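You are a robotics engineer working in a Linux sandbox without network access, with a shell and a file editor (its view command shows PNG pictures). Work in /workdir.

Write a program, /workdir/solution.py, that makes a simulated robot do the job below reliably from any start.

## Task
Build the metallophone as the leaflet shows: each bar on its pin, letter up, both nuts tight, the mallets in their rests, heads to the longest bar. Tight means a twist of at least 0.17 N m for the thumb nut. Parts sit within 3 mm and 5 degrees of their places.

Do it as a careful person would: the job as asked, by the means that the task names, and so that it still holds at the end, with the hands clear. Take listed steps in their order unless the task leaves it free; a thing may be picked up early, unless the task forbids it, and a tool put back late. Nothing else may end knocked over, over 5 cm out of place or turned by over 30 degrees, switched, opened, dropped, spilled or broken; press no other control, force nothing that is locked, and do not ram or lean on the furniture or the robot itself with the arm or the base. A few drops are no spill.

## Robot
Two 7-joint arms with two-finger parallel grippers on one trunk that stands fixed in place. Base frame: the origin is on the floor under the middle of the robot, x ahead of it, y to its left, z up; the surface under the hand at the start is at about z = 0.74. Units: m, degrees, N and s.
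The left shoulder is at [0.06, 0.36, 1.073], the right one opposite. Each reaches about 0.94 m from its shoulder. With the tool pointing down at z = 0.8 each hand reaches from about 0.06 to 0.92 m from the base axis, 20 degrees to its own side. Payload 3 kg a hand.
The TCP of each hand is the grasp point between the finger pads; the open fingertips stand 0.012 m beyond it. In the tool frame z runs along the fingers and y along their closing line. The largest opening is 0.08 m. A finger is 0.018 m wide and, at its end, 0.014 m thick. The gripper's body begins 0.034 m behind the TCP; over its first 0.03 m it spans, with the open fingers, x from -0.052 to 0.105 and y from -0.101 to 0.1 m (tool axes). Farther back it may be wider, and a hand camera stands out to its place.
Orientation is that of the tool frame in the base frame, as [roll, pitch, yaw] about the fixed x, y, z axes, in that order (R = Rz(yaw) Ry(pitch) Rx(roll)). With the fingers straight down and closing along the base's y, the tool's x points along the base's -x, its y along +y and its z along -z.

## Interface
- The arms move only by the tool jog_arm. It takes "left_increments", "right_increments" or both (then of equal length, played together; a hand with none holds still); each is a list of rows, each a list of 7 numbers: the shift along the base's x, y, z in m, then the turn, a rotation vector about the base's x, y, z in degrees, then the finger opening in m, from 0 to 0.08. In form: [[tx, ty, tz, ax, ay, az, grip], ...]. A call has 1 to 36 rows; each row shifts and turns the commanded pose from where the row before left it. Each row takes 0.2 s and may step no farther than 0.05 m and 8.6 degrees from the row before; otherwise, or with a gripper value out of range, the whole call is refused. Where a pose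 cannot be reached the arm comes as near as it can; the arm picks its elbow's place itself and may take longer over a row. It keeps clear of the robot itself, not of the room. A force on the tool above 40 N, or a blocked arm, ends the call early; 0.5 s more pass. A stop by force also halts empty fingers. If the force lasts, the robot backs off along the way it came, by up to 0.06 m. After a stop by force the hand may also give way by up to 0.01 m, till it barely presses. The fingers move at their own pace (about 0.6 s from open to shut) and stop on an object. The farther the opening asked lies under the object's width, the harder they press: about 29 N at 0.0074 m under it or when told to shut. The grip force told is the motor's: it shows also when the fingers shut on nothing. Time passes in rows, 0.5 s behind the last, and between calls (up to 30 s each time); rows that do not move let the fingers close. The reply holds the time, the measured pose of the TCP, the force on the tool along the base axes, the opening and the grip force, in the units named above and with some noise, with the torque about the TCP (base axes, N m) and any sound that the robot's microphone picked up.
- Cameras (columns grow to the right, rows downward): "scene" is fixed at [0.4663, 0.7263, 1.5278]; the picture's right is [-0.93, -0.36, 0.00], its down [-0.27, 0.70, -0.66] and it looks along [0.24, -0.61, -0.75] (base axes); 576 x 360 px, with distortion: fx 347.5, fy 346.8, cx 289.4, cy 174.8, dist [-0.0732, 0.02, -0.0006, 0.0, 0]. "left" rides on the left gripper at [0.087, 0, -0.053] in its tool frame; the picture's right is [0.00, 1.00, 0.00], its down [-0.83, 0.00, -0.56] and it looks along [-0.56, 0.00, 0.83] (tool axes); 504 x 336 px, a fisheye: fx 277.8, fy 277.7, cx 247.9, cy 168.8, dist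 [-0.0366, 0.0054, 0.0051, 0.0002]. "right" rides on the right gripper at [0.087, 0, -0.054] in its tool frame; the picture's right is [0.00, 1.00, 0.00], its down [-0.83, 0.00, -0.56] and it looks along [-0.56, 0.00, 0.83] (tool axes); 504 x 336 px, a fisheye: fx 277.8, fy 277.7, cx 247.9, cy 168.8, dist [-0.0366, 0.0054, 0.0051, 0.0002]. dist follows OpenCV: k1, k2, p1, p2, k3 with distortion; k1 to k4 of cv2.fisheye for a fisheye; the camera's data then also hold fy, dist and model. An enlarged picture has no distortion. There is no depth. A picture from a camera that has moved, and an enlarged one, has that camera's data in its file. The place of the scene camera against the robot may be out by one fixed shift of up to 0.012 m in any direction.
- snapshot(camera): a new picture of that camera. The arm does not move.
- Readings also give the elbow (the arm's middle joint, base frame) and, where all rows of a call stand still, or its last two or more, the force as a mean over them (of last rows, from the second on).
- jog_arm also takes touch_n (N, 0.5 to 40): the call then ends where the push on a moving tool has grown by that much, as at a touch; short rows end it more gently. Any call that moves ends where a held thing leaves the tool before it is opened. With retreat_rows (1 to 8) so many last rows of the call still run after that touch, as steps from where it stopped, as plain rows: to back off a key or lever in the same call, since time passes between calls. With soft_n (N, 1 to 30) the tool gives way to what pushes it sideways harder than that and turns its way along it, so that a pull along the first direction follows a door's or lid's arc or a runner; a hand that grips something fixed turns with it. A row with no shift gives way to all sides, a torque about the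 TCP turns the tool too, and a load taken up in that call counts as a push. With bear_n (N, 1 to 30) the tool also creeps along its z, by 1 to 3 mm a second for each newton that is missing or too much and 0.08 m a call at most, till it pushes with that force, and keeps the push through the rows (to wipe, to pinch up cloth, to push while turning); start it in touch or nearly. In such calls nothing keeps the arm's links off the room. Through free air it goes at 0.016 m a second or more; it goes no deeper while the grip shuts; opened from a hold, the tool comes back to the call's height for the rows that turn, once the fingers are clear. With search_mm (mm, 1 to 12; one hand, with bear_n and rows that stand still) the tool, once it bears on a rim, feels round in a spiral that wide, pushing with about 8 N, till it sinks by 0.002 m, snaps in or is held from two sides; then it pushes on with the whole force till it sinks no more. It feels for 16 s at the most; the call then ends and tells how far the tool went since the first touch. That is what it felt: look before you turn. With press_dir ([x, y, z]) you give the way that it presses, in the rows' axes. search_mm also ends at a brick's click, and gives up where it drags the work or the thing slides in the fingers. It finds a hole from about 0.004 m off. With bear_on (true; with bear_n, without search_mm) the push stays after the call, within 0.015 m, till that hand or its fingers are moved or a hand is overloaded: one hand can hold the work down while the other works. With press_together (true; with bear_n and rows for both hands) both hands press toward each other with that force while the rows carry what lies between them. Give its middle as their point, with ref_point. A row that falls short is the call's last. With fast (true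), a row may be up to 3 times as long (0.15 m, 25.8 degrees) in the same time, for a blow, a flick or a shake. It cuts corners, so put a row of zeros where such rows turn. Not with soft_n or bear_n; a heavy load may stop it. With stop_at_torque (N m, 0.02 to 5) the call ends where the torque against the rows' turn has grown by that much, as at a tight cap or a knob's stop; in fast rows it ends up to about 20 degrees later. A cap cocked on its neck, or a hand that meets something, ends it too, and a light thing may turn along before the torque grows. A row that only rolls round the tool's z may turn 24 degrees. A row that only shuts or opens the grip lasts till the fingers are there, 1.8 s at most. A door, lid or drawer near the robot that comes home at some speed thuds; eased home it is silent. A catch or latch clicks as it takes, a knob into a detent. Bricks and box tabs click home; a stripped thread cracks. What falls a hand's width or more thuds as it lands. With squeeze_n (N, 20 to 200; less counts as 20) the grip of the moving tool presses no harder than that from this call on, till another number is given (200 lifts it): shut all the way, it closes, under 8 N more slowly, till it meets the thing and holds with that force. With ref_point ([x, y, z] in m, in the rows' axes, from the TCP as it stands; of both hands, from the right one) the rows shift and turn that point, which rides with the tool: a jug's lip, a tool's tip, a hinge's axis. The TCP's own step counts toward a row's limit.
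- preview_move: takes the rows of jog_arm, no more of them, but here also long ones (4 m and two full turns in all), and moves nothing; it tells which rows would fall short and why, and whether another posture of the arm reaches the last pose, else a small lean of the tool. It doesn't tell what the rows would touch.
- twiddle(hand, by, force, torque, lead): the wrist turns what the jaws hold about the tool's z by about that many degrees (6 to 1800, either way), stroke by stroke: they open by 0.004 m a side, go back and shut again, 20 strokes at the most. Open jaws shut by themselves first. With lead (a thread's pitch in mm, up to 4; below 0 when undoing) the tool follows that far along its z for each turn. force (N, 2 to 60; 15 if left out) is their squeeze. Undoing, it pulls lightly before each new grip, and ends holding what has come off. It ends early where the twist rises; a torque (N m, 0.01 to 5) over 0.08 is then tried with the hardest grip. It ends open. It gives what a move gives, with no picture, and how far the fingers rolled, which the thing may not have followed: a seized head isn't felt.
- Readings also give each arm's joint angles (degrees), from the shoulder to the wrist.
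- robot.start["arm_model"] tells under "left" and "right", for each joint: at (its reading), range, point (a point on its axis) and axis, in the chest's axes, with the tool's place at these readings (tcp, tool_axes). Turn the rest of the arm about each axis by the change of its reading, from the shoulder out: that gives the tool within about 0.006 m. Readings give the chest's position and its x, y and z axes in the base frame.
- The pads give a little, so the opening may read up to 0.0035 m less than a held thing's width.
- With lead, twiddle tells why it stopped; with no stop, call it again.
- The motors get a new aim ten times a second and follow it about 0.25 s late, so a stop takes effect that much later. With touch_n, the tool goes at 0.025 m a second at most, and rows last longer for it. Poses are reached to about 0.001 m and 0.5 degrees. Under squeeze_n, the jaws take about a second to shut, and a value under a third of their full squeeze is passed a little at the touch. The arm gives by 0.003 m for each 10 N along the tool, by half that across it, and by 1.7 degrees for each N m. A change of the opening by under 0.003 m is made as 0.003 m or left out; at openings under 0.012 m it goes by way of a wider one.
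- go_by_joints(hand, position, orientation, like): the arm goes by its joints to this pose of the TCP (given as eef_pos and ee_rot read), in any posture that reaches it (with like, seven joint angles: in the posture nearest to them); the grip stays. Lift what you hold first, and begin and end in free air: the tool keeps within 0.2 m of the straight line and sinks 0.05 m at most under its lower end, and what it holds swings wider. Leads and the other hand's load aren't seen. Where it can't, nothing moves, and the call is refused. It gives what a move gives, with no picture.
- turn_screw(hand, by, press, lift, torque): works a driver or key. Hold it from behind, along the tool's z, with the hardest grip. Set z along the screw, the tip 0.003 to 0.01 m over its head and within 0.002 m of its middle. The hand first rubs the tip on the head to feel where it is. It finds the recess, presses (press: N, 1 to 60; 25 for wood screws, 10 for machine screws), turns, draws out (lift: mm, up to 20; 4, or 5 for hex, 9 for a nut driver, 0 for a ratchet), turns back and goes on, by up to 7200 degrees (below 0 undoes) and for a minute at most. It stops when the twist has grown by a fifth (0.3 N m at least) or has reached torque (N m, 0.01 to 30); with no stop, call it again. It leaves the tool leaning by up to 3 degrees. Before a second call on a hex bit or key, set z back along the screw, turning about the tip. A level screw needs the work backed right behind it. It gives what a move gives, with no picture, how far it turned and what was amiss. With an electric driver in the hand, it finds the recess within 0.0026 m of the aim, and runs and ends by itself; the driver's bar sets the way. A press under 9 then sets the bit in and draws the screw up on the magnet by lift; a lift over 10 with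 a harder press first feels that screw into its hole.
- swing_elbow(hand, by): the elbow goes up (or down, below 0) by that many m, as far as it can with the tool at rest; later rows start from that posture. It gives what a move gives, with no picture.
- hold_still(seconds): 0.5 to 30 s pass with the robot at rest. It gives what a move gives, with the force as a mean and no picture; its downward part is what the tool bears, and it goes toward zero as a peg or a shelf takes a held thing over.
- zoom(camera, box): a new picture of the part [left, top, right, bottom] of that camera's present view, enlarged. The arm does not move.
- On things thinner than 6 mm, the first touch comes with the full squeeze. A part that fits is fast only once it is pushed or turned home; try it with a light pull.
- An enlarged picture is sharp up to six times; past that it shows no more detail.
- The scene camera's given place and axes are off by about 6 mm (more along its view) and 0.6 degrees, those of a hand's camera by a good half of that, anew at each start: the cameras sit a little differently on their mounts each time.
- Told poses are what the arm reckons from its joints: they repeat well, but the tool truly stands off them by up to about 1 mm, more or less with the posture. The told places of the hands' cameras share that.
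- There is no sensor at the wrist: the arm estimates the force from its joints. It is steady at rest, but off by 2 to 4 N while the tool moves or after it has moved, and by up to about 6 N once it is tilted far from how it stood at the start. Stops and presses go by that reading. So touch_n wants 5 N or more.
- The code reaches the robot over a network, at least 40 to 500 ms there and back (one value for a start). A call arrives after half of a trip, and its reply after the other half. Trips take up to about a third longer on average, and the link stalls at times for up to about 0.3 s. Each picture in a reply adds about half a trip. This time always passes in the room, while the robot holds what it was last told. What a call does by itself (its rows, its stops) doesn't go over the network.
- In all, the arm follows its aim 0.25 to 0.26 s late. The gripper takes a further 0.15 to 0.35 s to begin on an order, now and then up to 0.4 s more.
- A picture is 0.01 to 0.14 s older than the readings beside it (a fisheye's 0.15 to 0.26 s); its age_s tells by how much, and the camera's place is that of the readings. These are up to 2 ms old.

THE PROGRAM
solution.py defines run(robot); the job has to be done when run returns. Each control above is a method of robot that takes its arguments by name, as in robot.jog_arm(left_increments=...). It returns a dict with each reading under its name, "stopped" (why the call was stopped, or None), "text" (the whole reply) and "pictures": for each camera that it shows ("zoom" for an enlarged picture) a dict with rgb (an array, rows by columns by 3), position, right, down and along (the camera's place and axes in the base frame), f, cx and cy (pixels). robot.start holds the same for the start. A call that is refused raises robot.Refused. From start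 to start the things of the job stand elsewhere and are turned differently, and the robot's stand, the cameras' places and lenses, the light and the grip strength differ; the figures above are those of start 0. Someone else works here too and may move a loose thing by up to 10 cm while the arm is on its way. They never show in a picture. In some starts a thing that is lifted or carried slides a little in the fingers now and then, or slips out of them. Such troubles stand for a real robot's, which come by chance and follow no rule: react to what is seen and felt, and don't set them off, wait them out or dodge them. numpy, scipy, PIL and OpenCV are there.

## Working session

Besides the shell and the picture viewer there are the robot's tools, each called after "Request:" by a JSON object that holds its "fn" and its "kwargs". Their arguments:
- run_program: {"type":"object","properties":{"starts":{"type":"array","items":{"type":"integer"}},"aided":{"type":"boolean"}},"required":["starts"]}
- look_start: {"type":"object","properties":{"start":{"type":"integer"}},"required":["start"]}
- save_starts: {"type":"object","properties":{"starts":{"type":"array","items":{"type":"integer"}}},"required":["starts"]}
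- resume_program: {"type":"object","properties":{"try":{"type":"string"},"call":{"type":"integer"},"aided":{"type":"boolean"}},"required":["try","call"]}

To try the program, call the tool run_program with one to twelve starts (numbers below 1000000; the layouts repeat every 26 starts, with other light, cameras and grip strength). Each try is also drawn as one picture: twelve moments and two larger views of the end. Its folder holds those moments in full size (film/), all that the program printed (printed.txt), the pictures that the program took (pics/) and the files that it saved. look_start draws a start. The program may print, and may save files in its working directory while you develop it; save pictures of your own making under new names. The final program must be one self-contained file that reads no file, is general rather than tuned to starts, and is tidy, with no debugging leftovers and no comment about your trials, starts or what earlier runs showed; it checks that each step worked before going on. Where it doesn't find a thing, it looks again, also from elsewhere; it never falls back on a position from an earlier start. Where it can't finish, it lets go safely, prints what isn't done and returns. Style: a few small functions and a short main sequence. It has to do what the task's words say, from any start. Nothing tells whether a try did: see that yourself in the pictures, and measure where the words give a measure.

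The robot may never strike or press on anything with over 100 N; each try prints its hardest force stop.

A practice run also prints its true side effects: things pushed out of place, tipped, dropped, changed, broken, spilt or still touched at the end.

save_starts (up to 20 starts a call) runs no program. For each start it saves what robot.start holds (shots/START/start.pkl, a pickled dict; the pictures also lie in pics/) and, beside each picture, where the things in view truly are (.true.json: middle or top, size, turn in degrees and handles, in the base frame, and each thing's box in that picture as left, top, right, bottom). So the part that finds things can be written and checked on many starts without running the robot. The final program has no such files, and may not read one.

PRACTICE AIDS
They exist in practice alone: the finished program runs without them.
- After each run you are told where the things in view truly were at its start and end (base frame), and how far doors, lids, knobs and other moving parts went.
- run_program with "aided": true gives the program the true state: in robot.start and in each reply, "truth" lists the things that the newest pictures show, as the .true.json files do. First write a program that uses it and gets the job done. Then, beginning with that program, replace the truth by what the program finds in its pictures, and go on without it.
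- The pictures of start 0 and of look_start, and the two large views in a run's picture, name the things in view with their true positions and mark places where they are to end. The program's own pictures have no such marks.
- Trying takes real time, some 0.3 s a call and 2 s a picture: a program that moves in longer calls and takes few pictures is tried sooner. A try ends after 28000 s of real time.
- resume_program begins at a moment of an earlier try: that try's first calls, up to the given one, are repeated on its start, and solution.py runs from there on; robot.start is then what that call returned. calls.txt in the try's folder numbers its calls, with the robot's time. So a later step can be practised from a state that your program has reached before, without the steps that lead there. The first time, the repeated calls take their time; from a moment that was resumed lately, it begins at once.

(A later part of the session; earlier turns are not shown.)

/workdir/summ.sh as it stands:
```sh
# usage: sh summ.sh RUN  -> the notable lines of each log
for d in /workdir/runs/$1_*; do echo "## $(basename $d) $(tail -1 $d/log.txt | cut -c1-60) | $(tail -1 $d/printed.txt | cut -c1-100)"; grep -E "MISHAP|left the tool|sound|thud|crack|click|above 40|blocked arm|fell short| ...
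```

Request:
{"fn": "run_program", "kwargs": {"starts": [26,27,28,29,30,31,32,33,34,35,36,43], "aided": true}}

```text
start 26: the program ran to its end; ended at 1892 s after 800 calls; force stops 0; side effects: none; picture: runs/041_start26/film.png
truly, at the start (base frame, m): metallophone frame middle [0.755, 0.057, 0.784], turned 177.0 degrees; pin rail middle [0.765, 0.438, 0.77], turned 0.0 degrees; keeper strip middle [0.748, -0.272, 0.759], turned 1.0 degrees; red tone bar middle [0.838, -0.159, 0.757], turned -89.0 degrees; orange tone bar middle [0.673, 0.385, 0.757], turned -90.0 degrees; yellow tone bar middle [0.858, 0.327, 0.757], turned -90.0 degrees; green tone bar middle [0.654, -0.222, 0.757], turned -89.0 degrees; teal tone bar middle [0.858, 0.385, 0.757], turned -90.0 degrees; blue tone bar middle [0.653, -0.164, 0.757], turned -89.0 degrees; purple tone bar middle [0.673, 0.327, 0.757], turned -90.0 degrees; white tone bar middle [0.839, -0.217, 0.757], turned -89.0 degrees; mallet middle [0.765, 0.483, 0.758], turned 180.0 degrees; mallet middle [0.749, -0.318, 0.758], turned -179.0 degrees; thumb nut middle [0.608, 0.481, 0.751], turned 180.0 degrees; thumb nut middle [0.755, -0.22, 0.751], turned -146.0 degrees; keeper tray middle [0.747, -0.237, 0.749], turned -89.0 degrees
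truly, at the end (base frame, m): metallophone frame middle [0.68, 0.085, 0.784], turned -90.0 degrees; pin rail middle [0.752, 0.084, 0.79], turned -90.0 degrees; keeper strip middle [0.752, 0.085, 0.812], turned 90.0 degrees; red tone bar middle [0.711, 0.218, 0.791], turned -89.0 degrees; orange tone bar middle [0.713, 0.18, 0.791], turned -90.0 degrees; yellow tone bar middle [0.715, 0.141, 0.791], turned -90.0 degrees; green tone bar middle [0.716, 0.105, 0.791], turned -91.0 degrees; teal tone bar middle [0.717, 0.065, 0.791], turned -90.0 degrees; blue tone bar middle [0.721, 0.028, 0.791], turned -90.0 degrees; purple tone bar middle [0.722, -0.011, 0.791], turned -90.0 degrees; white tone bar middle [0.723, -0.049, 0.791], turned -90.0 degrees; mallet middle [0.616, 0.083, 0.768], turned -89.0 degrees; mallet middle [0.586, 0.084, 0.768], turned -90.0 degrees; thumb nut middle [0.751, 0.255, 0.823], turned 153.0 degrees; thumb nut middle [0.752, -0.085, 0.823], turned -177.0 degrees; pin rail tray middle [0.765, 0.403, 0.749], turned -90.0 degrees
The metallophone is built.

start 27: the program ran to its end; ended at 1276 s after 377 calls; force stops 0; side effects: none; picture: runs/041_start27/film.png
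truly, at the start (base frame, m): metallophone frame middle [0.74, -0.007, 0.784], turned 175.0 degrees; pin rail middle [0.765, 0.338, 0.77], turned 0.0 degrees; keeper strip middle [0.755, -0.363, 0.759], turned 0.0 degrees; red tone bar middle [0.847, -0.252, 0.757], turned -90.0 degrees; orange tone bar middle [0.672, 0.285, 0.757], turned -90.0 degrees; yellow tone bar middle [0.857, 0.227, 0.757], turned -90.0 degrees; green tone bar middle [0.662, -0.31, 0.757], turned -90.0 degrees; teal tone bar middle [0.857, 0.285, 0.757], turned -90.0 degrees; blue tone bar middle [0.662, -0.252, 0.757], turned -90.0 degrees; purple tone bar middle [0.672, 0.227, 0.757], turned -90.0 degrees; white tone bar middle [0.847, -0.31, 0.757], turned -90.0 degrees; mallet middle [0.765, 0.384, 0.758], turned 180.0 degrees; mallet middle [0.755, -0.409, 0.758], turned -180.0 degrees; thumb nut middle [0.608, 0.381, 0.751], turned -180.0 degrees; thumb nut middle [0.598, -0.407, 0.751], turned -180.0 degrees; pin rail tray middle [0.765, 0.303, 0.749], turned -90.0 degrees
truly, at the end (base frame, m): metallophone frame middle [0.68, -0.012, 0.784], turned 90.0 degrees; pin rail middle [0.739, -0.012, 0.783], turned -90.0 degrees; keeper strip middle [0.755, -0.363, 0.759], turned 0.0 degrees; red tone bar middle [0.847, -0.252, 0.757], turned -90.0 degrees; orange tone bar middle [0.672, 0.285, 0.757], turned -90.0 degrees; yellow tone bar middle [0.857, 0.227, 0.757], turned -90.0 degrees; green tone bar middle [0.662, -0.31, 0.757], turned -90.0 degrees; teal tone bar middle [0.857, 0.285, 0.757], turned -90.0 degrees; blue tone bar middle [0.662, -0.252, 0.757], turned -90.0 degrees; purple tone bar middle [0.672, 0.227, 0.757], turned -90.0 degrees; white tone bar middle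 [0.847, -0.31, 0.757], turned -90.0 degrees; mallet middle [0.765, 0.384, 0.758], turned 180.0 degrees; mallet middle [0.755, -0.409, 0.758], turned -180.0 degrees; thumb nut middle [0.608, 0.381, 0.751], turned 180.0 degrees; thumb nut middle [0.598, -0.407, 0.751], turned -180.0 degrees; keeper tray middle [0.755, -0.328, 0.749], turned -90.0 degrees
Not done: the pin rail isn't in its place. Not in place: pin rail, red bar, orange bar, yellow bar, green bar, teal bar, blue bar, purple bar, white bar, keeper strip, thumb nut, thumb nut, mallet, mallet

start 28: the program ran to its end; ended at 1707 s after 660 calls; force stops 0; side effects: none; picture: runs/041_start28/film.png
truly, at the start (base frame, m): metallophone frame middle [0.758, 0.021, 0.784], turned -167.0 degrees; pin rail middle [0.765, 0.388, 0.77], turned 0.0 degrees; keeper strip middle [0.76, -0.329, 0.759], turned 1.0 degrees; red tone bar middle [0.851, -0.216, 0.757], turned -89.0 degrees; orange tone bar middle [0.673, 0.335, 0.757], turned -90.0 degrees; yellow tone bar middle [0.858, 0.277, 0.757], turned -90.0 degrees; green tone bar middle [0.667, -0.277, 0.757], turned -89.0 degrees; teal tone bar middle [0.858, 0.335, 0.757], turned -90.0 degrees; blue tone bar middle [0.665, -0.219, 0.757], turned -89.0 degrees; purple tone bar middle [0.673, 0.277, 0.757], turned -90.0 degrees; white tone bar middle [0.852, -0.274, 0.757], turned -89.0 degrees; mallet middle [0.765, 0.433, 0.758], turned 180.0 degrees; mallet middle [0.761, -0.374, 0.758], turned -179.0 degrees; thumb nut middle [0.608, 0.431, 0.751], turned 180.0 degrees; thumb nut middle [0.604, -0.374, 0.751], turned -179.0 degrees; pin rail tray middle [0.765, 0.353, 0.749], turned -90.0 degrees
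truly, at the end (base frame, m): metallophone frame middle [0.681, 0.031, 0.784], turned -90.0 degrees; pin rail middle [0.753, 0.03, 0.79], turned 90.0 degrees; keeper strip middle [0.753, 0.03, 0.812], turned 90.0 degrees; red tone bar middle [0.712, 0.163, 0.791], turned -89.0 degrees; orange tone bar middle [0.714, 0.127, 0.791], turned -91.0 degrees; yellow tone bar middle [0.716, 0.087, 0.791], turned -90.0 degrees; green tone bar middle [0.717, 0.05, 0.791], turned -90.0 degrees; teal tone bar middle [0.719, 0.012, 0.791], turned -90.0 degrees; blue tone bar middle [0.722, -0.026, 0.791], turned -91.0 degrees; purple tone bar middle [0.722, -0.064, 0.791], turned -90.0 degrees; white tone bar middle [0.724, -0.103, 0.791], turned -90.0 degrees; mallet middle [0.616, 0.03, 0.768], turned -90.0 degrees; mallet middle [0.587, 0.03, 0.768], turned -90.0 degrees; thumb nut middle [0.753, 0.201, 0.823], turned 152.0 degrees; thumb nut middle [0.753, -0.139, 0.823], turned 153.0 degrees; pin rail tray middle [0.765, 0.353, 0.749], turned -90.0 degrees
The metallophone is built.

start 29: the program ran to its end; ended at 1921 s after 762 calls; force stops 0; side effects: none; picture: runs/041_start29/film.png
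truly, at the start (base frame, m): metallophone frame middle [0.76, 0.135, 0.784], turned -171.0 degrees; pin rail middle [0.765, 0.488, 0.77], turned 0.0 degrees; keeper strip middle [0.751, -0.232, 0.759], turned -4.0 degrees; red tone bar middle [0.85, -0.127, 0.757], turned -94.0 degrees; orange tone bar middle [0.673, 0.435, 0.757], turned -90.0 degrees; yellow tone bar middle [0.858, 0.377, 0.757], turned -90.0 degrees; green tone bar middle [0.662, -0.173, 0.757], turned -94.0 degrees; teal tone bar middle [0.858, 0.435, 0.757], turned -90.0 degrees; blue tone bar middle [0.665, -0.115, 0.757], turned -94.0 degrees; purple tone bar middle [0.673, 0.377, 0.757], turned -90.0 degrees; white tone bar middle [0.846, -0.185, 0.757], turned -94.0 degrees; mallet middle [0.765, 0.533, 0.758], turned 180.0 degrees; mallet middle [0.747, -0.277, 0.758], turned 176.0 degrees; thumb nut middle [0.608, 0.531, 0.751], turned 180.0 degrees; thumb nut middle [0.58, -0.118, 0.751], turned -152.0 degrees; keeper tray middle [0.752, -0.197, 0.749], turned -94.0 degrees
truly, at the end (base frame, m): metallophone frame middle [0.679, 0.13, 0.784], turned -89.0 degrees; pin rail middle [0.751, 0.131, 0.79], turned 91.0 degrees; keeper strip middle [0.751, 0.131, 0.812], turned 91.0 degrees; red tone bar middle [0.708, 0.264, 0.791], turned -90.0 degrees; orange tone bar middle [0.712, 0.226, 0.791], turned -89.0 degrees; yellow tone bar middle [0.713, 0.187, 0.791], turned -91.0 degrees; green tone bar middle [0.716, 0.149, 0.791], turned -90.0 degrees; teal tone bar middle [0.718, 0.113, 0.791], turned -90.0 degrees; blue tone bar middle [0.72, 0.075, 0.791], turned -91.0 degrees; purple tone bar middle [0.723, 0.035, 0.791], turned -90.0 degrees; white tone bar middle [0.724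, -0.002, 0.791], turned -89.0 degrees; mallet middle [0.615, 0.129, 0.768], turned -89.0 degrees; mallet middle [0.585, 0.129, 0.768], turned -89.0 degrees; thumb nut middle [0.749, 0.301, 0.823], turned 151.0 degrees; thumb nut middle [0.753, -0.039, 0.823], turned 171.0 degrees; pin rail tray middle [0.765, 0.453, 0.749], turned -90.0 degrees
The metallophone is built.

start 30: the program ran to its end; ended at 1765 s after 766 calls; force stops 0; side effects: none; picture: runs/041_start30/film.png
truly, at the start (base frame, m): metallophone frame middle [0.742, 0.072, 0.784], turned -89.0 degrees; pin rail middle [0.765, 0.438, 0.77], turned 0.0 degrees; keeper strip middle [0.765, -0.281, 0.759], turned 2.0 degrees; red tone bar middle [0.852, -0.166, 0.757], turned -88.0 degrees; orange tone bar middle [0.673, 0.385, 0.757], turned -90.0 degrees; yellow tone bar middle [0.858, 0.327, 0.757], turned -90.0 degrees; green tone bar middle [0.67, -0.232, 0.757], turned -88.0 degrees; teal tone bar middle [0.858, 0.385, 0.757], turned -90.0 degrees; blue tone bar middle [0.667, -0.174, 0.757], turned -88.0 degrees; purple tone bar middle [0.673, 0.327, 0.757], turned -90.0 degrees; white tone bar middle [0.855, -0.224, 0.757], turned -88.0 degrees; mallet middle [0.765, 0.483, 0.758], turned 180.0 degrees; mallet middle [0.767, -0.326, 0.758], turned -178.0 degrees; thumb nut middle [0.608, 0.481, 0.751], turned 180.0 degrees; thumb nut middle [0.61, -0.33, 0.751], turned -178.0 degrees; keeper tray middle [0.763, -0.246, 0.749], turned -88.0 degrees
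truly, at the end (base frame, m): metallophone frame middle [0.679, 0.081, 0.784], turned -90.0 degrees; pin rail middle [0.751, 0.081, 0.79], turned -90.0 degrees; keeper strip middle [0.751, 0.081, 0.812], turned 90.0 degrees; red tone bar middle [0.709, 0.213, 0.791], turned -90.0 degrees; orange tone bar middle [0.712, 0.176, 0.791], turned -90.0 degrees; yellow tone bar middle [0.714, 0.137, 0.791], turned -90.0 degrees; green tone bar middle [0.716, 0.101, 0.791], turned -90.0 degrees; teal tone bar middle [0.717, 0.063, 0.791], turned -91.0 degrees; blue tone bar middle [0.72, 0.025, 0.791], turned -90.0 degrees; purple tone bar middle [0.722, -0.014, 0.791], turned -90.0 degrees; white tone bar middle [0.723, -0.053, 0.791], turned -90.0 degrees; mallet middle [0.616, 0.08, 0.768], turned -90.0 degrees; mallet middle [0.585, 0.079, 0.768], turned -89.0 degrees; thumb nut middle [0.75, 0.251, 0.823], turned 162.0 degrees; thumb nut middle [0.752, -0.089, 0.823], turned 148.0 degrees; pin rail tray middle [0.765, 0.403, 0.749], turned -90.0 degrees
The metallophone is built.

start 31: the program ran to its end; ended at 1974 s after 787 calls; force stops 0; side effects: none; picture: runs/041_start31/film.png
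truly, at the start (base frame, m): metallophone frame middle [0.807, 0.088, 0.784], turned -88.0 degrees; pin rail middle [0.765, 0.438, 0.77], turned 0.0 degrees; keeper strip middle [0.765, -0.278, 0.759], turned 0.0 degrees; red tone bar middle [0.857, -0.167, 0.757], turned -90.0 degrees; orange tone bar middle [0.673, 0.385, 0.757], turned -90.0 degrees; yellow tone bar middle [0.858, 0.327, 0.757], turned -90.0 degrees; green tone bar middle [0.672, -0.225, 0.757], turned -90.0 degrees; teal tone bar middle [0.858, 0.385, 0.757], turned -90.0 degrees; blue tone bar middle [0.672, -0.167, 0.757], turned -90.0 degrees; purple tone bar middle [0.673, 0.327, 0.757], turned -90.0 degrees; white tone bar middle [0.857, -0.225, 0.757], turned -90.0 degrees; mallet middle [0.765, 0.483, 0.758], turned 180.0 degrees; mallet middle [0.765, -0.324, 0.758], turned 180.0 degrees; thumb nut middle [0.595, 0.498, 0.752], turned -57.0 degrees; thumb nut middle [0.562, -0.33, 0.749], turned 12.0 degrees; keeper tray middle [0.765, -0.243, 0.749], turned -90.0 degrees
truly, at the end (base frame, m): metallophone frame middle [0.68, 0.079, 0.784], turned -90.0 degrees; pin rail middle [0.753, 0.08, 0.79], turned -90.0 degrees; keeper strip middle [0.753, 0.079, 0.812], turned 90.0 degrees; red tone bar middle [0.712, 0.213, 0.791], turned -90.0 degrees; orange tone bar middle [0.714, 0.174, 0.791], turned -89.0 degrees; yellow tone bar middle [0.716, 0.136, 0.791], turned -89.0 degrees; green tone bar middle [0.718, 0.099, 0.791], turned -91.0 degrees; teal tone bar middle [0.72, 0.062, 0.791], turned -91.0 degrees; blue tone bar middle [0.722, 0.023, 0.791], turned -89.0 degrees; purple tone bar middle [0.724, -0.014, 0.791], turned -90.0 degrees; white tone bar middle [0.724,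 -0.053, 0.791], turned -90.0 degrees; mallet middle [0.616, 0.079, 0.768], turned -90.0 degrees; mallet middle [0.586, 0.077, 0.768], turned -90.0 degrees; thumb nut middle [0.751, 0.25, 0.823], turned -90.0 degrees; thumb nut middle [0.753, -0.09, 0.823], turned -5.0 degrees; pin rail tray middle [0.766, 0.403, 0.749], turned -90.0 degrees
The metallophone is built.

start 32: the program ran to its end; ended at 1672 s after 684 calls; force stops 0; side effects: none; picture: runs/041_start32/film.png
truly, at the start (base frame, m): metallophone frame middle [0.769, -0.058, 0.784], turned -174.0 degrees; pin rail middle [0.765, 0.338, 0.77], turned 0.0 degrees; keeper strip middle [0.753, -0.367, 0.759], turned -1.0 degrees; red tone bar middle [0.847, -0.258, 0.757], turned -91.0 degrees; orange tone bar middle [0.672, 0.285, 0.757], turned -90.0 degrees; yellow tone bar middle [0.857, 0.227, 0.757], turned -90.0 degrees; green tone bar middle [0.661, -0.312, 0.757], turned -91.0 degrees; teal tone bar middle [0.857, 0.285, 0.757], turned -90.0 degrees; blue tone bar middle [0.662, -0.254, 0.757], turned -91.0 degrees; purple tone bar middle [0.672, 0.227, 0.757], turned -90.0 degrees; white tone bar middle [0.846, -0.316, 0.757], turned -91.0 degrees; mallet middle [0.765, 0.384, 0.758], turned 180.0 degrees; mallet middle [0.752, -0.413, 0.758], turned 179.0 degrees; thumb nut middle [0.608, 0.381, 0.751], turned -180.0 degrees; thumb nut middle [0.595, -0.407, 0.751], turned 179.0 degrees; pin rail tray middle [0.765, 0.303, 0.749], turned -90.0 degrees
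truly, at the end (base frame, m): metallophone frame middle [0.679, -0.014, 0.784], turned -90.0 degrees; pin rail middle [0.751, -0.014, 0.79], turned -90.0 degrees; keeper strip middle [0.752, -0.014, 0.812], turned 90.0 degrees; red tone bar middle [0.709, 0.119, 0.791], turned -90.0 degrees; orange tone bar middle [0.712, 0.081, 0.791], turned -91.0 degrees; yellow tone bar middle [0.714, 0.043, 0.791], turned -90.0 degrees; green tone bar middle [0.715, 0.005, 0.791], turned -91.0 degrees; teal tone bar middle [0.717, -0.032, 0.791], turned -90.0 degrees; blue tone bar middle [0.72, -0.069, 0.791], turned -91.0 degrees; purple tone bar middle [0.722, -0.109, 0.791], turned -89.0 degrees; white tone bar middle [0.723, -0.147, 0.791], turned -90.0 degrees; mallet middle [0.615, -0.015, 0.768], turned -89.0 degrees; mallet middle [0.585, -0.016, 0.768], turned -90.0 degrees; thumb nut middle [0.751, 0.156, 0.823], turned 149.0 degrees; thumb nut middle [0.751, -0.184, 0.823], turned 146.0 degrees; keeper tray middle [0.753, -0.334, 0.749], turned -91.0 degrees
The metallophone is built.

start 33: the program ran to its end; ended at 1767 s after 706 calls; force stops 0; side effects: none; picture: runs/041_start33/film.png
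truly, at the start (base frame, m): metallophone frame middle [0.799, 0.029, 0.784], turned -97.0 degrees; pin rail middle [0.765, 0.388, 0.77], turned 0.0 degrees; keeper strip middle [0.745, -0.333, 0.759], turned 0.0 degrees; red tone bar middle [0.838, -0.223, 0.757], turned -90.0 degrees; orange tone bar middle [0.672, 0.335, 0.757], turned -90.0 degrees; yellow tone bar middle [0.857, 0.277, 0.757], turned -90.0 degrees; green tone bar middle [0.653, -0.28, 0.757], turned -90.0 degrees; teal tone bar middle [0.857, 0.335, 0.757], turned -90.0 degrees; blue tone bar middle [0.653, -0.222, 0.757], turned -90.0 degrees; purple tone bar middle [0.672, 0.277, 0.757], turned -90.0 degrees; white tone bar middle [0.838, -0.281, 0.757], turned -90.0 degrees; mallet middle [0.765, 0.434, 0.758], turned 180.0 degrees; mallet middle [0.745, -0.379, 0.758], turned 180.0 degrees; thumb nut middle [0.608, 0.431, 0.751], turned -180.0 degrees; thumb nut middle [0.582, -0.383, 0.751], turned -88.0 degrees; pin rail tray middle [0.765, 0.353, 0.749], turned -90.0 degrees
truly, at the end (base frame, m): metallophone frame middle [0.68, 0.028, 0.784], turned -90.0 degrees; pin rail middle [0.752, 0.028, 0.79], turned -90.0 degrees; keeper strip middle [0.752, 0.027, 0.812], turned 90.0 degrees; red tone bar middle [0.711, 0.16, 0.791], turned -90.0 degrees; orange tone bar middle [0.713, 0.122, 0.791], turned -90.0 degrees; yellow tone bar middle [0.715, 0.084, 0.791], turned -90.0 degrees; green tone bar middle [0.716, 0.046, 0.791], turned -90.0 degrees; teal tone bar middle [0.719, 0.008, 0.791], turned -90.0 degrees; blue tone bar middle [0.721, -0.029, 0.791], turned -90.0 degrees; purple tone bar middle [0.723, -0.068, 0.791], turned -90.0 degrees; white tone bar middle [0.724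, -0.106, 0.791], turned -90.0 degrees; mallet middle [0.615, 0.027, 0.768], turned -90.0 degrees; mallet middle [0.586, 0.028, 0.768], turned -90.0 degrees; thumb nut middle [0.752, 0.198, 0.823], turned 152.0 degrees; thumb nut middle [0.752, -0.142, 0.823], turned -117.0 degrees; pin rail tray middle [0.765, 0.353, 0.749], turned -90.0 degrees
The metallophone is built.

start 34: the program ran to its end; ended at 1954 s after 752 calls; force stops 0; side effects: none; picture: runs/041_start34/film.png
truly, at the start (base frame, m): metallophone frame middle [0.77, 0.011, 0.784], turned 172.0 degrees; pin rail middle [0.765, 0.438, 0.77], turned 0.0 degrees; keeper strip middle [0.765, -0.278, 0.759], turned 0.0 degrees; red tone bar middle [0.857, -0.167, 0.757], turned -90.0 degrees; orange tone bar middle [0.673, 0.385, 0.757], turned -90.0 degrees; yellow tone bar middle [0.858, 0.327, 0.757], turned -90.0 degrees; green tone bar middle [0.672, -0.225, 0.757], turned -90.0 degrees; teal tone bar middle [0.858, 0.385, 0.757], turned -90.0 degrees; blue tone bar middle [0.672, -0.167, 0.757], turned -90.0 degrees; purple tone bar middle [0.673, 0.327, 0.757], turned -90.0 degrees; white tone bar middle [0.857, -0.225, 0.757], turned -90.0 degrees; mallet middle [0.765, 0.483, 0.758], turned 180.0 degrees; mallet middle [0.765, -0.324, 0.758], turned 180.0 degrees; thumb nut middle [0.608, 0.481, 0.751], turned 180.0 degrees; thumb nut middle [0.608, -0.321, 0.751], turned 180.0 degrees; keeper tray middle [0.765, -0.243, 0.749], turned -90.0 degrees
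truly, at the end (base frame, m): metallophone frame middle [0.68, 0.079, 0.784], turned -90.0 degrees; pin rail middle [0.752, 0.079, 0.79], turned -90.0 degrees; keeper strip middle [0.752, 0.079, 0.812], turned 90.0 degrees; red tone bar middle [0.71, 0.211, 0.791], turned -90.0 degrees; orange tone bar middle [0.712, 0.173, 0.791], turned -90.0 degrees; yellow tone bar middle [0.715, 0.136, 0.791], turned -90.0 degrees; green tone bar middle [0.717, 0.097, 0.791], turned -90.0 degrees; teal tone bar middle [0.719, 0.06, 0.791], turned -90.0 degrees; blue tone bar middle [0.721, 0.023, 0.791], turned -90.0 degrees; purple tone bar middle [0.723, -0.016, 0.791], turned -90.0 degrees; white tone bar middle [0.725, -0.054, 0.791], turned -90.0 degrees; mallet middle [0.616, 0.078, 0.768], turned -89.0 degrees; mallet middle [0.585, 0.079, 0.768], turned -90.0 degrees; thumb nut middle [0.751, 0.249, 0.823], turned 149.0 degrees; thumb nut middle [0.753, -0.091, 0.823], turned 147.0 degrees; pin rail tray middle [0.765, 0.403, 0.749], turned -90.0 degrees
The metallophone is built.

start 35: the program ran to its end; ended at 2077 s after 757 calls; force stops 0; side effects: none; picture: runs/041_start35/film.png
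truly, at the start (base frame, m): metallophone frame middle [0.758, 0.07, 0.784], turned -88.0 degrees; pin rail middle [0.765, 0.438, 0.77], turned 0.0 degrees; keeper strip middle [0.761, -0.288, 0.759], turned -3.0 degrees; red tone bar middle [0.858, -0.181, 0.757], turned -93.0 degrees; orange tone bar middle [0.672, 0.385, 0.757], turned -90.0 degrees; yellow tone bar middle [0.857, 0.327, 0.757], turned -90.0 degrees; green tone bar middle [0.671, -0.231, 0.757], turned -93.0 degrees; teal tone bar middle [0.857, 0.385, 0.757], turned -90.0 degrees; blue tone bar middle [0.673, -0.173, 0.757], turned -93.0 degrees; purple tone bar middle [0.672, 0.327, 0.757], turned -90.0 degrees; white tone bar middle [0.856, -0.239, 0.757], turned -93.0 degrees; mallet middle [0.765, 0.484, 0.758], turned 180.0 degrees; mallet middle [0.759, -0.334, 0.758], turned 177.0 degrees; thumb nut middle [0.608, 0.481, 0.751], turned -180.0 degrees; thumb nut middle [0.602, -0.324, 0.751], turned 177.0 degrees; keeper tray middle [0.763, -0.253, 0.749], turned -93.0 degrees
truly, at the end (base frame, m): metallophone frame middle [0.68, 0.077, 0.784], turned -90.0 degrees; pin rail middle [0.753, 0.076, 0.79], turned -90.0 degrees; keeper strip middle [0.753, 0.076, 0.812], turned 90.0 degrees; red tone bar middle [0.71, 0.209, 0.791], turned -90.0 degrees; orange tone bar middle [0.713, 0.171, 0.791], turned -90.0 degrees; yellow tone bar middle [0.716, 0.134, 0.791], turned -90.0 degrees; green tone bar middle [0.717, 0.095, 0.791], turned -90.0 degrees; teal tone bar middle [0.719, 0.057, 0.791], turned -90.0 degrees; blue tone bar middle [0.722, 0.019, 0.791], turned -90.0 degrees; purple tone bar middle [0.723, -0.018, 0.791], turned -90.0 degrees; white tone bar middle [0.724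, -0.057, 0.791], turned -90.0 degrees; mallet middle [0.616, 0.076, 0.768], turned -90.0 degrees; mallet middle [0.587, 0.076, 0.768], turned -89.0 degrees; thumb nut middle [0.751, 0.247, 0.823], turned 153.0 degrees; thumb nut middle [0.754, -0.093, 0.823], turned 153.0 degrees; pin rail tray middle [0.765, 0.403, 0.749], turned -90.0 degrees
The metallophone is built.

start 36: the program ran to its end; ended at 835 s after 425 calls; force stops 0; side effects: none; picture: runs/041_start36/film.png
truly, at the start (base frame, m): metallophone frame middle [0.804, 0.085, 0.784], turned -90.0 degrees; pin rail middle [0.765, 0.438, 0.77], turned 0.0 degrees; keeper strip middle [0.757, -0.268, 0.759], turned 1.0 degrees; red tone bar middle [0.848, -0.156, 0.757], turned -89.0 degrees; orange tone bar middle [0.673, 0.385, 0.757], turned -90.0 degrees; yellow tone bar middle [0.858, 0.327, 0.757], turned -90.0 degrees; green tone bar middle [0.664, -0.216, 0.757], turned -89.0 degrees; teal tone bar middle [0.858, 0.385, 0.757], turned -90.0 degrees; blue tone bar middle [0.663, -0.158, 0.757], turned -89.0 degrees; purple tone bar middle [0.673, 0.327, 0.757], turned -90.0 degrees; white tone bar middle [0.849, -0.214, 0.757], turned -89.0 degrees; mallet middle [0.765, 0.483, 0.758], turned 180.0 degrees; mallet middle [0.757, -0.314, 0.758], turned -179.0 degrees; thumb nut middle [0.613, 0.492, 0.751], turned 93.0 degrees; thumb nut middle [0.606, -0.323, 0.751], turned 101.0 degrees; pin rail tray middle [0.765, 0.403, 0.749], turned -90.0 degrees
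truly, at the end (base frame, m): metallophone frame middle [0.68, 0.087, 0.784], turned -90.0 degrees; pin rail middle [0.752, 0.087, 0.79], turned -90.0 degrees; keeper strip middle [0.759, -0.267, 0.759], turned 1.0 degrees; red tone bar middle [0.71, 0.221, 0.791], turned -90.0 degrees; orange tone bar middle [0.713, 0.183, 0.791], turned -90.0 degrees; yellow tone bar middle [0.716, 0.145, 0.791], turned -90.0 degrees; green tone bar middle [0.716, 0.108, 0.791], turned -91.0 degrees; teal tone bar middle [0.718, 0.068, 0.791], turned -90.0 degrees; blue tone bar middle [0.718, 0.029, 0.8], turned -88.0 degrees; purple tone bar middle [0.673, 0.327, 0.757], turned -90.0 degrees; white tone bar middle [0.851, -0.213, 0.757], turned -90.0 degrees; mallet middle [0.765, 0.483, 0.758], turned 180.0 degrees; mallet middle [0.759, -0.313, 0.758], turned -180.0 degrees; thumb nut middle [0.613, 0.492, 0.751], turned 93.0 degrees; thumb nut middle [0.608, -0.321, 0.751], turned 101.0 degrees; pin rail tray middle [0.765, 0.403, 0.749], turned -90.0 degrees
Not done: the blue bar can't be made out. Not in place: blue bar, purple bar, white bar, keeper strip, thumb nut, thumb nut, mallet, mallet

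start 43: the program ran to its end; ended at 1848 s after 745 calls; force stops 0; side effects: none; picture: runs/041_start43/film.png
truly, at the start (base frame, m): metallophone frame middle [0.771, 0.22, 0.784], turned 3.0 degrees; pin rail middle [0.765, 0.538, 0.77], turned 0.0 degrees; keeper strip middle [0.773, -0.178, 0.759], turned 0.0 degrees; red tone bar middle [0.867, -0.067, 0.757], turned -90.0 degrees; orange tone bar middle [0.672, 0.485, 0.757], turned -90.0 degrees; yellow tone bar middle [0.857, 0.427, 0.757], turned -90.0 degrees; green tone bar middle [0.681, -0.124, 0.757], turned -90.0 degrees; teal tone bar middle [0.857, 0.485, 0.757], turned -90.0 degrees; blue tone bar middle [0.681, -0.066, 0.757], turned -90.0 degrees; purple tone bar middle [0.672, 0.427, 0.757], turned -90.0 degrees; white tone bar middle [0.866, -0.125, 0.757], turned -90.0 degrees; mallet middle [0.765, 0.584, 0.758], turned 180.0 degrees; mallet middle [0.773, -0.223, 0.758], turned 180.0 degrees; thumb nut middle [0.608, 0.581, 0.751], turned -180.0 degrees; thumb nut middle [0.616, -0.22, 0.751], turned 180.0 degrees; keeper tray middle [0.774, -0.143, 0.749], turned -90.0 degrees
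truly, at the end (base frame, m): metallophone frame middle [0.679, 0.18, 0.784], turned -90.0 degrees; pin rail middle [0.752, 0.18, 0.79], turned -89.0 degrees; keeper strip middle [0.752, 0.18, 0.812], turned 90.0 degrees; red tone bar middle [0.71, 0.314, 0.791], turned -89.0 degrees; orange tone bar middle [0.712, 0.275, 0.791], turned -90.0 degrees; yellow tone bar middle [0.715, 0.238, 0.791], turned -90.0 degrees; green tone bar middle [0.716, 0.199, 0.791], turned -91.0 degrees; teal tone bar middle [0.719, 0.161, 0.791], turned -90.0 degrees; blue tone bar middle [0.721, 0.125, 0.791], turned -91.0 degrees; purple tone bar middle [0.722, 0.085, 0.791], turned -90.0 degrees; white tone bar middle [0.724, 0.047, 0.791], turned -90.0 degrees; mallet middle [0.615, 0.18, 0.768], turned -89.0 degrees; mallet middle [0.586, 0.18, 0.768], turned -89.0 degrees; thumb nut middle [0.75, 0.35, 0.823], turned 151.0 degrees; thumb nut middle [0.753, 0.01, 0.823], turned 147.0 degrees; pin rail tray middle [0.765, 0.503, 0.749], turned -90.0 degrees
The metallophone is built.
```

```bash
cd /workdir; sh summ.sh 041 6; grep -E "frame" runs/041_start27/log.txt | cut -c1-170 | head -24; echo; cut -c1-190 runs/041_start36/log.txt | awk '$1>=325' | grep -vE "CHECKP| frame " | head -60
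```

```text
## 041_start26 800 t1892 END real 3844 | The metallophone is built.
## 041_start27 377 t1276 END real 3861 | Not done: the pin rail isn't in its place. Not in place: pin rail, red bar, orange bar, yellow bar, 
126 t329 MISHAP pin rail it isn't where it was
151 t423 MISHAP pin rail it isn't where it was
168 t463 MISHAP pin rail it isn't in the fingers
202 t585 MISHAP pin rail it isn't where it was
211 t616 MISHAP pin rail it isn't where it was
219 t639 MISHAP pin rail it isn't where it was
## 041_start28 660 t1707 END real 3434 | The metallophone is built.
## 041_start29 762 t1921 END real 3787 | The metallophone is built.
369 t795 MISHAP white bar it isn't where it was
## 041_start30 766 t1765 END real 3718 | The metallophone is built.
386 t746 STOP jog_arm stopped in row 4 (right hand): the held thing left the tool; the commanded pose is now the measured one
386 t746 MISHAP white bar it isn't in the fingers
## 041_start31 787 t1974 END real 3790 | The metallophone is built.
324 t710 STOP jog_arm stopped in row 8 (right hand): the held thing left the tool; the commanded pose is now the measured one
324 t710 MISHAP blue bar the hand didn't get there
627 t1512 MISHAP thumb nut it lies otherwise than it seemed
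## 041_start32 684 t1672 END real 3647 | The metallophone is built.
## 041_start33 706 t1767 END real 3659 | The metallophone is built.
533 t1313 MISHAP thumb nut it isn't where it was
## 041_start34 752 t1954 END real 3710 | The metallophone is built.
252 t580 STOP jog_arm stopped in row 4 (right hand): the held thing left the tool; the commanded pose is now the measured one
252 t580 MISHAP green bar it isn't in the fingers
271 t611 STOP jog_arm stopped in row 5 (right hand): the held thing left the tool; the commanded pose is now the measured one
271 t611 MISHAP green bar the hand didn't get there
## 041_start35 757 t2076 END real 3806 | The metallophone is built.
## 041_start36 425 t835 END real 2328 | Not done: the blue bar can't be made out. Not in place: blue bar, purple bar, white bar, keeper stri
346 t681 STOP jog_arm stopped in row 5 (right hand): the held thing left the tool; the commanded pose is now the measured one
346 t681 MISHAP blue bar the hand didn't get there
## 041_start43 745 t1848 END real 3713 | The metallophone is built.
55 t123 recognise frame 0.84 [739.1 -11.0 740.4|0.0 0.0 -5.1] err (-0.9 -4 0.9) tilt 0
55 t123 choose frame 6 left [0.0 1.3 34.0|0.0 0.0 -174.8] [680.0 -13.2 740.0|0.0 0.0 -90.0] [-1.0 17.3 -18.3 104.2 6.5 59.3 -21.9]
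61 t169   fit#1 frame 0.41 [740.2 -10.7 740.0|-0.0 -0.0 -5.3] d (1 0.4 -0.4 -0 -0 -0.3) err (0.2 -3.7 0.5) tilt 0
66 t176   fit#2 frame 0.41 [740.3 -10.8 739.7|-0.0 -0.0 -5.4] d (0.1 -0.1 -0.3 -0 -0 -0) err (0.3 -3.8 0.2) tilt 0
71 t191 frame carried 0.0139
78 t200   fit#3 frame 0.42 [680.6 -12.9 739.7|-0.0 0.0 -90.1] d (0.1 0.6 -0.2 -0.1 -0.1 -0.1) err (-1.4 -0.9 0.2) tilt 0
95 t236   fit#7 frame 0.51 [680.0 -12.6 739.7|0.0 0.0 -90.1] d (-0.3 -0.6 -0 0 -0 0) err (-2 -0.6 0.2) tilt 0
98 t241   fit#9 frame 0.56 [679.9 -12.7 739.6|0.0 0.0 -90.0] d (0.1 -0.1 -0.1 -0 0 0) err (-2.1 -0.7 0.1) tilt 0
102 t248   fit#11 frame 0.54 [680.4 -12.9 739.4|0.0 0.0 -90.0] d (0.2 0.5 -0.2 -0 -0 0) err (-1.6 -0.9 -0.1) tilt 0
116 t296   fit#13 frame 0.46 [680.2 -12.7 739.7|-0.0 -0.0 -90.0] d (-0.1 -0.2 0.3 -0 -0 0.1) err (-1.8 -0.7 0.2) tilt 0
122 t314   fit#15 frame 0.43 [680.4 -12.6 739.7|0.0 0.0 -90.1] d (-0.1 0.2 -0.1 0 0 -0.1) err (-1.6 -0.6 0.2) tilt 0

330 t642   fit#93 teal bar 0.79 [718.7 68.5 788.1|-0.1 -0.3 0.3] d (-0.7 -0.3 -0.8 -0.1 -0.3 0) err (0.7 0.5 0.1) tilt 0
330 t642 offset teal bar (-0.44 -0.1 -0.72 -0.07 -0.27 0)
330 t642 ===== blue bar
330 t642 choose blue bar 2 right [0.0 0.0 11.0|0.0 0.0 0.0] [721.2 30.7 788.8|0.0 0.0 0.3] [-20.1 16.5 2.8 104.2 -0.8 59.2 -17.1]
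335 t663   fit#94 blue bar 0.91 [661.4 -158.4 753.9|-0.1 -0.3 0.4] d (0.9 -0.4 1.3 -0.1 -1 -0.1) err (-1.6 -0.4 -0.1) tilt 0
340 t668   fit#95 blue bar 0.89 [661.5 -158.2 754.3|0.4 -0.6 0.4] d (0 0.2 0.4 0.5 -0.3 0) err (-1.6 -0.2 0.3) tilt 0
340 t668 letter blue bar (0.57 0.1 0.59 0.06 0.19 0.26 0.19 0.24)
343 t676 gripped 0.0241 [-0.3 -0.2 -10.7|0.3 -0.6 0.2] (0.3 0.2 -0.3 0.1 -0 -0.2) (0.3 0.4 1.9)
346 t681 STOP jog_arm stopped in row 5 (right hand): the held thing left the tool; the commanded pose is now the measured one
346 t681 MISHAP blue bar the hand didn't get there
350 t685 recognise blue bar 0.89 [683.1 -152.2 747.5|1.2 -0.1 127.0] err (-2.9 0.9 -6.5) tilt 176
350 t685 choose blue bar 88 right [-25.0 0.0 12.7|0.0 -22.0 0.0] [721.2 30.7 788.8|0.0 0.0 0.3] [-10.1 37.8 35.7 81.7 -22.6 67.7 -151.9]
355 t697   fit#96 blue bar 0.72 [685.2 -153.5 753.7|1.0 1.0 128.0] d (-2.3 -0.8 6.2 -0.2 1.1 1) err (-0.8 -0.4 -0.3) tilt 176
360 t702   fit#97 blue bar 0.6 [685.3 -153.7 754.2|0.5 1.5 128.0] d (-0.2 0.1 0.6 -0.5 0.5 -0) err (-0.8 -0.6 0.2) tilt 176
360 t702 letter blue bar (0.03 0.02 0.03 0.03 0.15 0.05 0.14 0.05)
363 t710 gripped 0.0241 [18.5 0.1 -21.2|0.4 23.9 -0.0] (-0.2 -0.2 -0.1 0.1 -0.4 -0) (-1.1 -0.4 2.8)
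370 t723   fit#98 blue bar 0.65 [720.5 30.1 822.3|0.1 1.7 -0.9] d (-0.7 -0.5 -0 -0 1.5 -1) err (-1.4 0.1 0.3) tilt 176
370 t723 held [17.8 -0.5 -21.0|-0.4 23.5 -1.1]
370 t723   fit#100 pin rail 0.85 [751.7 86.6 774.9|-0.2 0.2 -90.1] d (-0.2 0.2 -0 0 0 0.1) err (-0.2 -0.5 1.4) tilt 0
370 t723 align 0.95 (0.69 0.66 33.5 -0.13 1.56 -0.84)
373 t730   fit#101 blue bar 0.65 [719.5 29.8 808.8|0.2 0.1 0.0] d (0.2 0.1 0 -0 0.1 -0) err (-1.5 -0.2 0.8) tilt 177
373 t730 held [17.9 -0.4 -21.0|-0.5 23.6 -1.2]
373 t730   fit#103 pin rail 0.83 [751.6 86.8 776.0|-0.2 0.2 -90.0] d (-0.2 -0 -0 0 0 0) err (-0.3 -0.2 2.5) tilt 0
373 t730 align 0.06 (-0.12 0.05 18.92 -0.04 -0.04 0.05)
377 t738   fit#104 blue bar 0.65 [720.2 30.3 803.9|0.3 -0.9 0.3] d (0.3 0.3 3.3 -0 -0.5 0.2) err (-1.8 0.3 1.9) tilt 176
377 t738 held [19.5 -0.1 -18.2|-0.4 23.1 -1.0]
377 t738 lowered 7.5 (0.6 0.54 14.02 0.04 -1.07 0.35) (1.1 -0.9 3.6)
380 t741   fit#105 blue bar 0.65 [719.7 30.8 824.3|0.2 -0.5 0.2] d (0.1 0 -0.3 -0 -0.2 0.1) err (-1.3 -0.2 1.3) tilt 176
380 t741 held [19.5 -0.1 -18.4|-0.4 22.9 -0.9]
380 t741   fit#107 pin rail 0.87 [751.4 87.1 776.0|-0.2 0.2 -90.0] d (-0 -0.1 -0 0 0 0) err (-0.6 0 2.5) tilt 0
380 t741 align 0.99 (0.22 0.92 34.42 -0.07 -0.72 0.25)
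383 t747   fit#108 blue bar 0.65 [719.5 30.0 809.3|0.0 -0.0 -0.1] d (-0.1 0.2 0.1 -0 -0.2 0) err (-1.5 -0 1.3) tilt 177
383 t747 held [19.4 0.1 -18.3|-0.4 22.7 -0.9]
383 t747   fit#110 pin rail 0.81 [751.5 87.3 776.3|-0.2 0.2 -90.0] d (-0.3 0 -0 0 0 -0) err (-0.5 0.2 2.8) tilt 0
383 t747 align 0.27 (-0.07 -0.16 19.12 -0.2 -0.22 -0.05)
387 t755   fit#111 blue bar 0.64 [721.4 30.4 804.0|0.2 -0.6 -0.2] d (0.2 -0 1.5 -0 -0.4 0) err (-0.7 0.4 2) tilt 175
387 t755 held [20.1 0.1 -17.0|-0.4 22.3 -0.9]
387 t755 lowered 9.5 (1.82 0.27 13.79 -0.02 -0.79 -0.17) (0.1 -2.3 4.5)
390 t758   fit#112 blue bar 0.65 [720.8 29.9 823.3|0.1 -0.4 -0.3] d (-0 0 0.1 -0 -0.3 -0) err (-1.2 -0.1 2.3) tilt 176
390 t758 held [20.1 0.1 -16.9|-0.4 22.0 -0.9]
390 t758   fit#114 pin rail 0.87 [751.3 87.4 776.0|-0.2 0.2 -90.0] d (0.3 0.1 -0 0 0 0) err (-0.6 0.3 2.5) tilt 0
390 t758 align 1.56 (1.34 -0.32 33.45 -0.14 -0.59 -0.25)
393 t764   fit#115 blue bar 0.65 [719.2 30.4 809.4|0.2 0.1 0.3] d (0.2 0.1 0 -0 -0.3 0) err (-0.8 0.4 2.4) tilt 176
393 t764 held [20.4 0.2 -17.0|-0.4 21.7 -0.9]
393 t764   fit#117 pin rail 0.85 [751.5 87.1 775.7|-0.2 0.2 -90.0] d (0.1 -0 -0 0 0 0) err (-0.5 0 2.2) tilt 0
393 t764 align 0.66 (-0.34 0.48 19.84 -0.06 -0.1 0.32)
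397 t771   fit#118 blue bar 0.64 [718.9 30.5 804.1|0.4 0.1 -0.1] d (-0.1 -0.3 -0.3 0 -0.1 -0.1) err (-1.1 0.5 2.1) tilt 177
397 t771 held [20.1 -0.1 -17.3|-0.4 21.6 -1.0]
397 t771 lowered 13.0 (-0.58 0.5 14.56 0.14 -0.12 -0.08) (0.8 -0.3 3.5)
403 t779   fit#120 blue bar 0.48 [723.2 29.9 788.8|-0.1 -0.1 2.5] d (4.5 -0 0.1 -0.1 -0.1 2.6) err (5.2 0.9 -8.2) tilt 167
406 t788 recognise blue bar 0.8 [712.9 40.9 777.8|0.9 2.7 -173.0] err (-5.2 11.9 -19.2) tilt 167
409 t794   fit#122 blue bar 0.43 [718.9 33.4 789.1|-2.5 4.8 -174.1] d (-5.5 8.4 10.9 -3.3 2.1 -1.1) err (0.6 4.2 -7.9) tilt 167
412 t801 recognise blue bar 0.79 [713.9 39.6 777.5|1.6 3.9 -174.5] err (-4.4 10.7 -19.5) tilt 167
415 t806   fit#124 blue bar 0.42 [718.5 32.3 790.6|-1.8 6.5 -175.6] d (-4.8 8 12.5 -3.3 2.6 -1.1) err (0.2 3.2 -6.4) tilt 167
418 t814 recognise blue bar 0.82 [713.9 39.7 777.6|0.8 3.3 -173.9] err (-4.3 10.7 -19.4) tilt 167
421 t819   fit#126 blue bar 0.45 [718.5 33.4 789.0|-2.4 4.9 -174.1] d (-4.5 6.9 11.1 -3.2 1.6 -0.1) err (0.2 4.3 -8) tilt 167
424 t827 recognise blue bar 0.91 [714.1 39.3 778.0|-4.2 3.9 -173.5] err (-4.1 10.1 -19) tilt 167
425 t835 END real 2328
```

```bash
cd /workdir && cat refit.py | head -40; grep -h " letter " runs/041_*/log.txt | awk '{gsub(/[()]/,""); print $4,$6,$7,$8,$9}' | python3 -c "
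import sys,collections,numpy as np
d=collections.defaultdict(list)
for l in sys.stdin:
    a=l.split(); d[a[0]].append(list(map(float,a[1:])))
for k,v in d.items():
    v=np.array(v); print(k,len(v),'letter zoom sorted',np.sort(v[:,2])[:4],'plain zoom max',np.sort(v[:,3])[-4:],'wide',np.sort(v[:,0])[:3],np.sort(v[:,1])[-3:])"; grep -h "recognise frame" runs/0[34]*/log.txt | awk '$1<60{print $5}' | sort | tr '\n' ' '; echo; grep -hE "fit#[12] frame" runs/0[34]*/log.txt | awk '{print $5}' | sort | tr '\n' ' '
```

```text
from dev import *
import dev
def load_fit(run,k):
    d=pickle.load(open(sorted(glob.glob(f'/workdir/runs/{run}_*')+glob.glob(f'/workdir/runs/{run}'))[0]+'/fit%03d.pkl'%k,'rb')); V=[]
    for lens,mount,cast,hand in d['views']:
        c=Camera(); c.mount,c.cast=mount,cast
        V.append(View({**lens,'rgb':cv2.imdecode(lens['rgb'],1)},c,hand))
    d['views']=V; d['part']=[p for p in list_parts()+[Part('frame',draw_frame(),14,(22,),(0,))] if p.name==d['name']][0]
    return d
def overlay(v,model,T,hiders=(),gain=1.0):
    im=np.clip(v.lens['rgb'][...,::-1]*gain,0,255).astype(np.uint8).copy()
    pl,out,off,cl,px=find_edges(v,model,T,0.0015,hiders)
    for p,o,c,x in zip(v.pixels(pl),off,cl,px):
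        cv2.circle(im,tuple(int(q) for q in np.round(p*16)),10,(0,255,0) if abs(o)<2.5e-4+.6*x and c>.3 else (255,0,255) if c>.3 else (0,200,255),-1,cv2.LINE_AA,4)
    return cv2.copyMakeBorder(im,0,max(0,504-im.shape[0]),0,max(0,504-im.shape[1]),0)[:504,:504]
def sheet(ims,n=3):
    ims=list(ims)
    while len(ims)%n and len(ims)>n: ims.append(ims[0]*0)
    cv2.imwrite('/workdir/tmp/m.png',np.vstack([np.hstack(ims[i:i+n]) for i in range(0,len(ims),n)]))
if __name__=='__main__':
    d=load_fit(sys.argv[1],int(sys.argv[2])); print([round(support(d['part'].model,d['T'],[v],d['hiders']),2) for v in d['views']])
    sheet(overlay(v,d['part'].model,d['T'],d['hiders'],1.3) for v in d['views'][-6:])
red 19 letter zoom sorted [0.02 0.03 0.03 0.03] plain zoom max [0.09 0.1  0.1  0.2 ] wide [0.36 0.37 0.39] [0.14 0.14 0.23]
orange 11 letter zoom sorted [0.44 0.45 0.47 0.47] plain zoom max [0.03 0.04 0.04 0.04] wide [0.43 0.44 0.44] [0.02 0.02 0.09]
yellow 11 letter zoom sorted [0.02 0.02 0.03 0.18] plain zoom max [0.16 0.19 0.21 0.21] wide [0.28 0.29 0.3 ] [0.2  0.23 0.23]
green 13 letter zoom sorted [0.03 0.03 0.04 0.23] plain zoom max [0.15 0.16 0.25 0.38] wide [0.49 0.5  0.5 ] [0.13 0.27 0.38]
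teal 11 letter zoom sorted [0.26 0.33 0.34 0.42] plain zoom max [0.24 0.25 0.25 0.26] wide [0.51 0.51 0.52] [0.26 0.26 0.33]
blue 13 letter zoom sorted [0.03 0.09 0.32 0.38] plain zoom max [0.22 0.25 0.28 0.32] wide [0.03 0.09 0.48] [0.26 0.3  0.33]
purple 10 letter zoom sorted [0.5  0.55 0.58 0.59] plain zoom max [0.24 0.26 0.26 0.27] wide [0.63 0.64 0.66] [0.27 0.29 0.32]
white 11 letter zoom sorted [0.25 0.25 0.27 0.27] plain zoom max [0.02 0.03 0.11 0.15] wide [0.21 0.21 0.22] [0.02 0.11 0.13]
0.84 0.97 0.99 0.99 1.01 1.02 1.03 1.03 1.03 1.03 1.03 1.03 1.04 1.04 1.04 1.05 1.05 1.05 1.05 1.05 1.05 1.06 1.06 1.06 1.06 1.06 1.06 1.07 1.07 1.07 1.07 1.09 1.09 1.1 1.13 1.14 1.15 1.17 
0.41 0.41 0.56 0.58 0.59 0.61 0.62 0.65 0.65 0.66 0.67 0.68 0.69 0.7 0.71 0.71 0.71 0.71 0.71 0.72 0.72 0.72 0.72 0.72 0.72 0.73 0.73 0.73 0.73 0.73 0.73 0.74 0.74 0.74 0.74 0.75 0.75 0.75 0.75 0.76 0.76 0.76 0.76 0.76 0.76 0.76 0.76 0.76 0.77 0.77 0.77 0.77 0.77 0.77 0.77 0.78 0.78 0.78 0.78 0.78 0.79 0.79 0.79 0.79 0.79 0.79 0.79 0.8 0.8 0.81 0.81 0.82 0.83 0.84 0.85 0.86 
```

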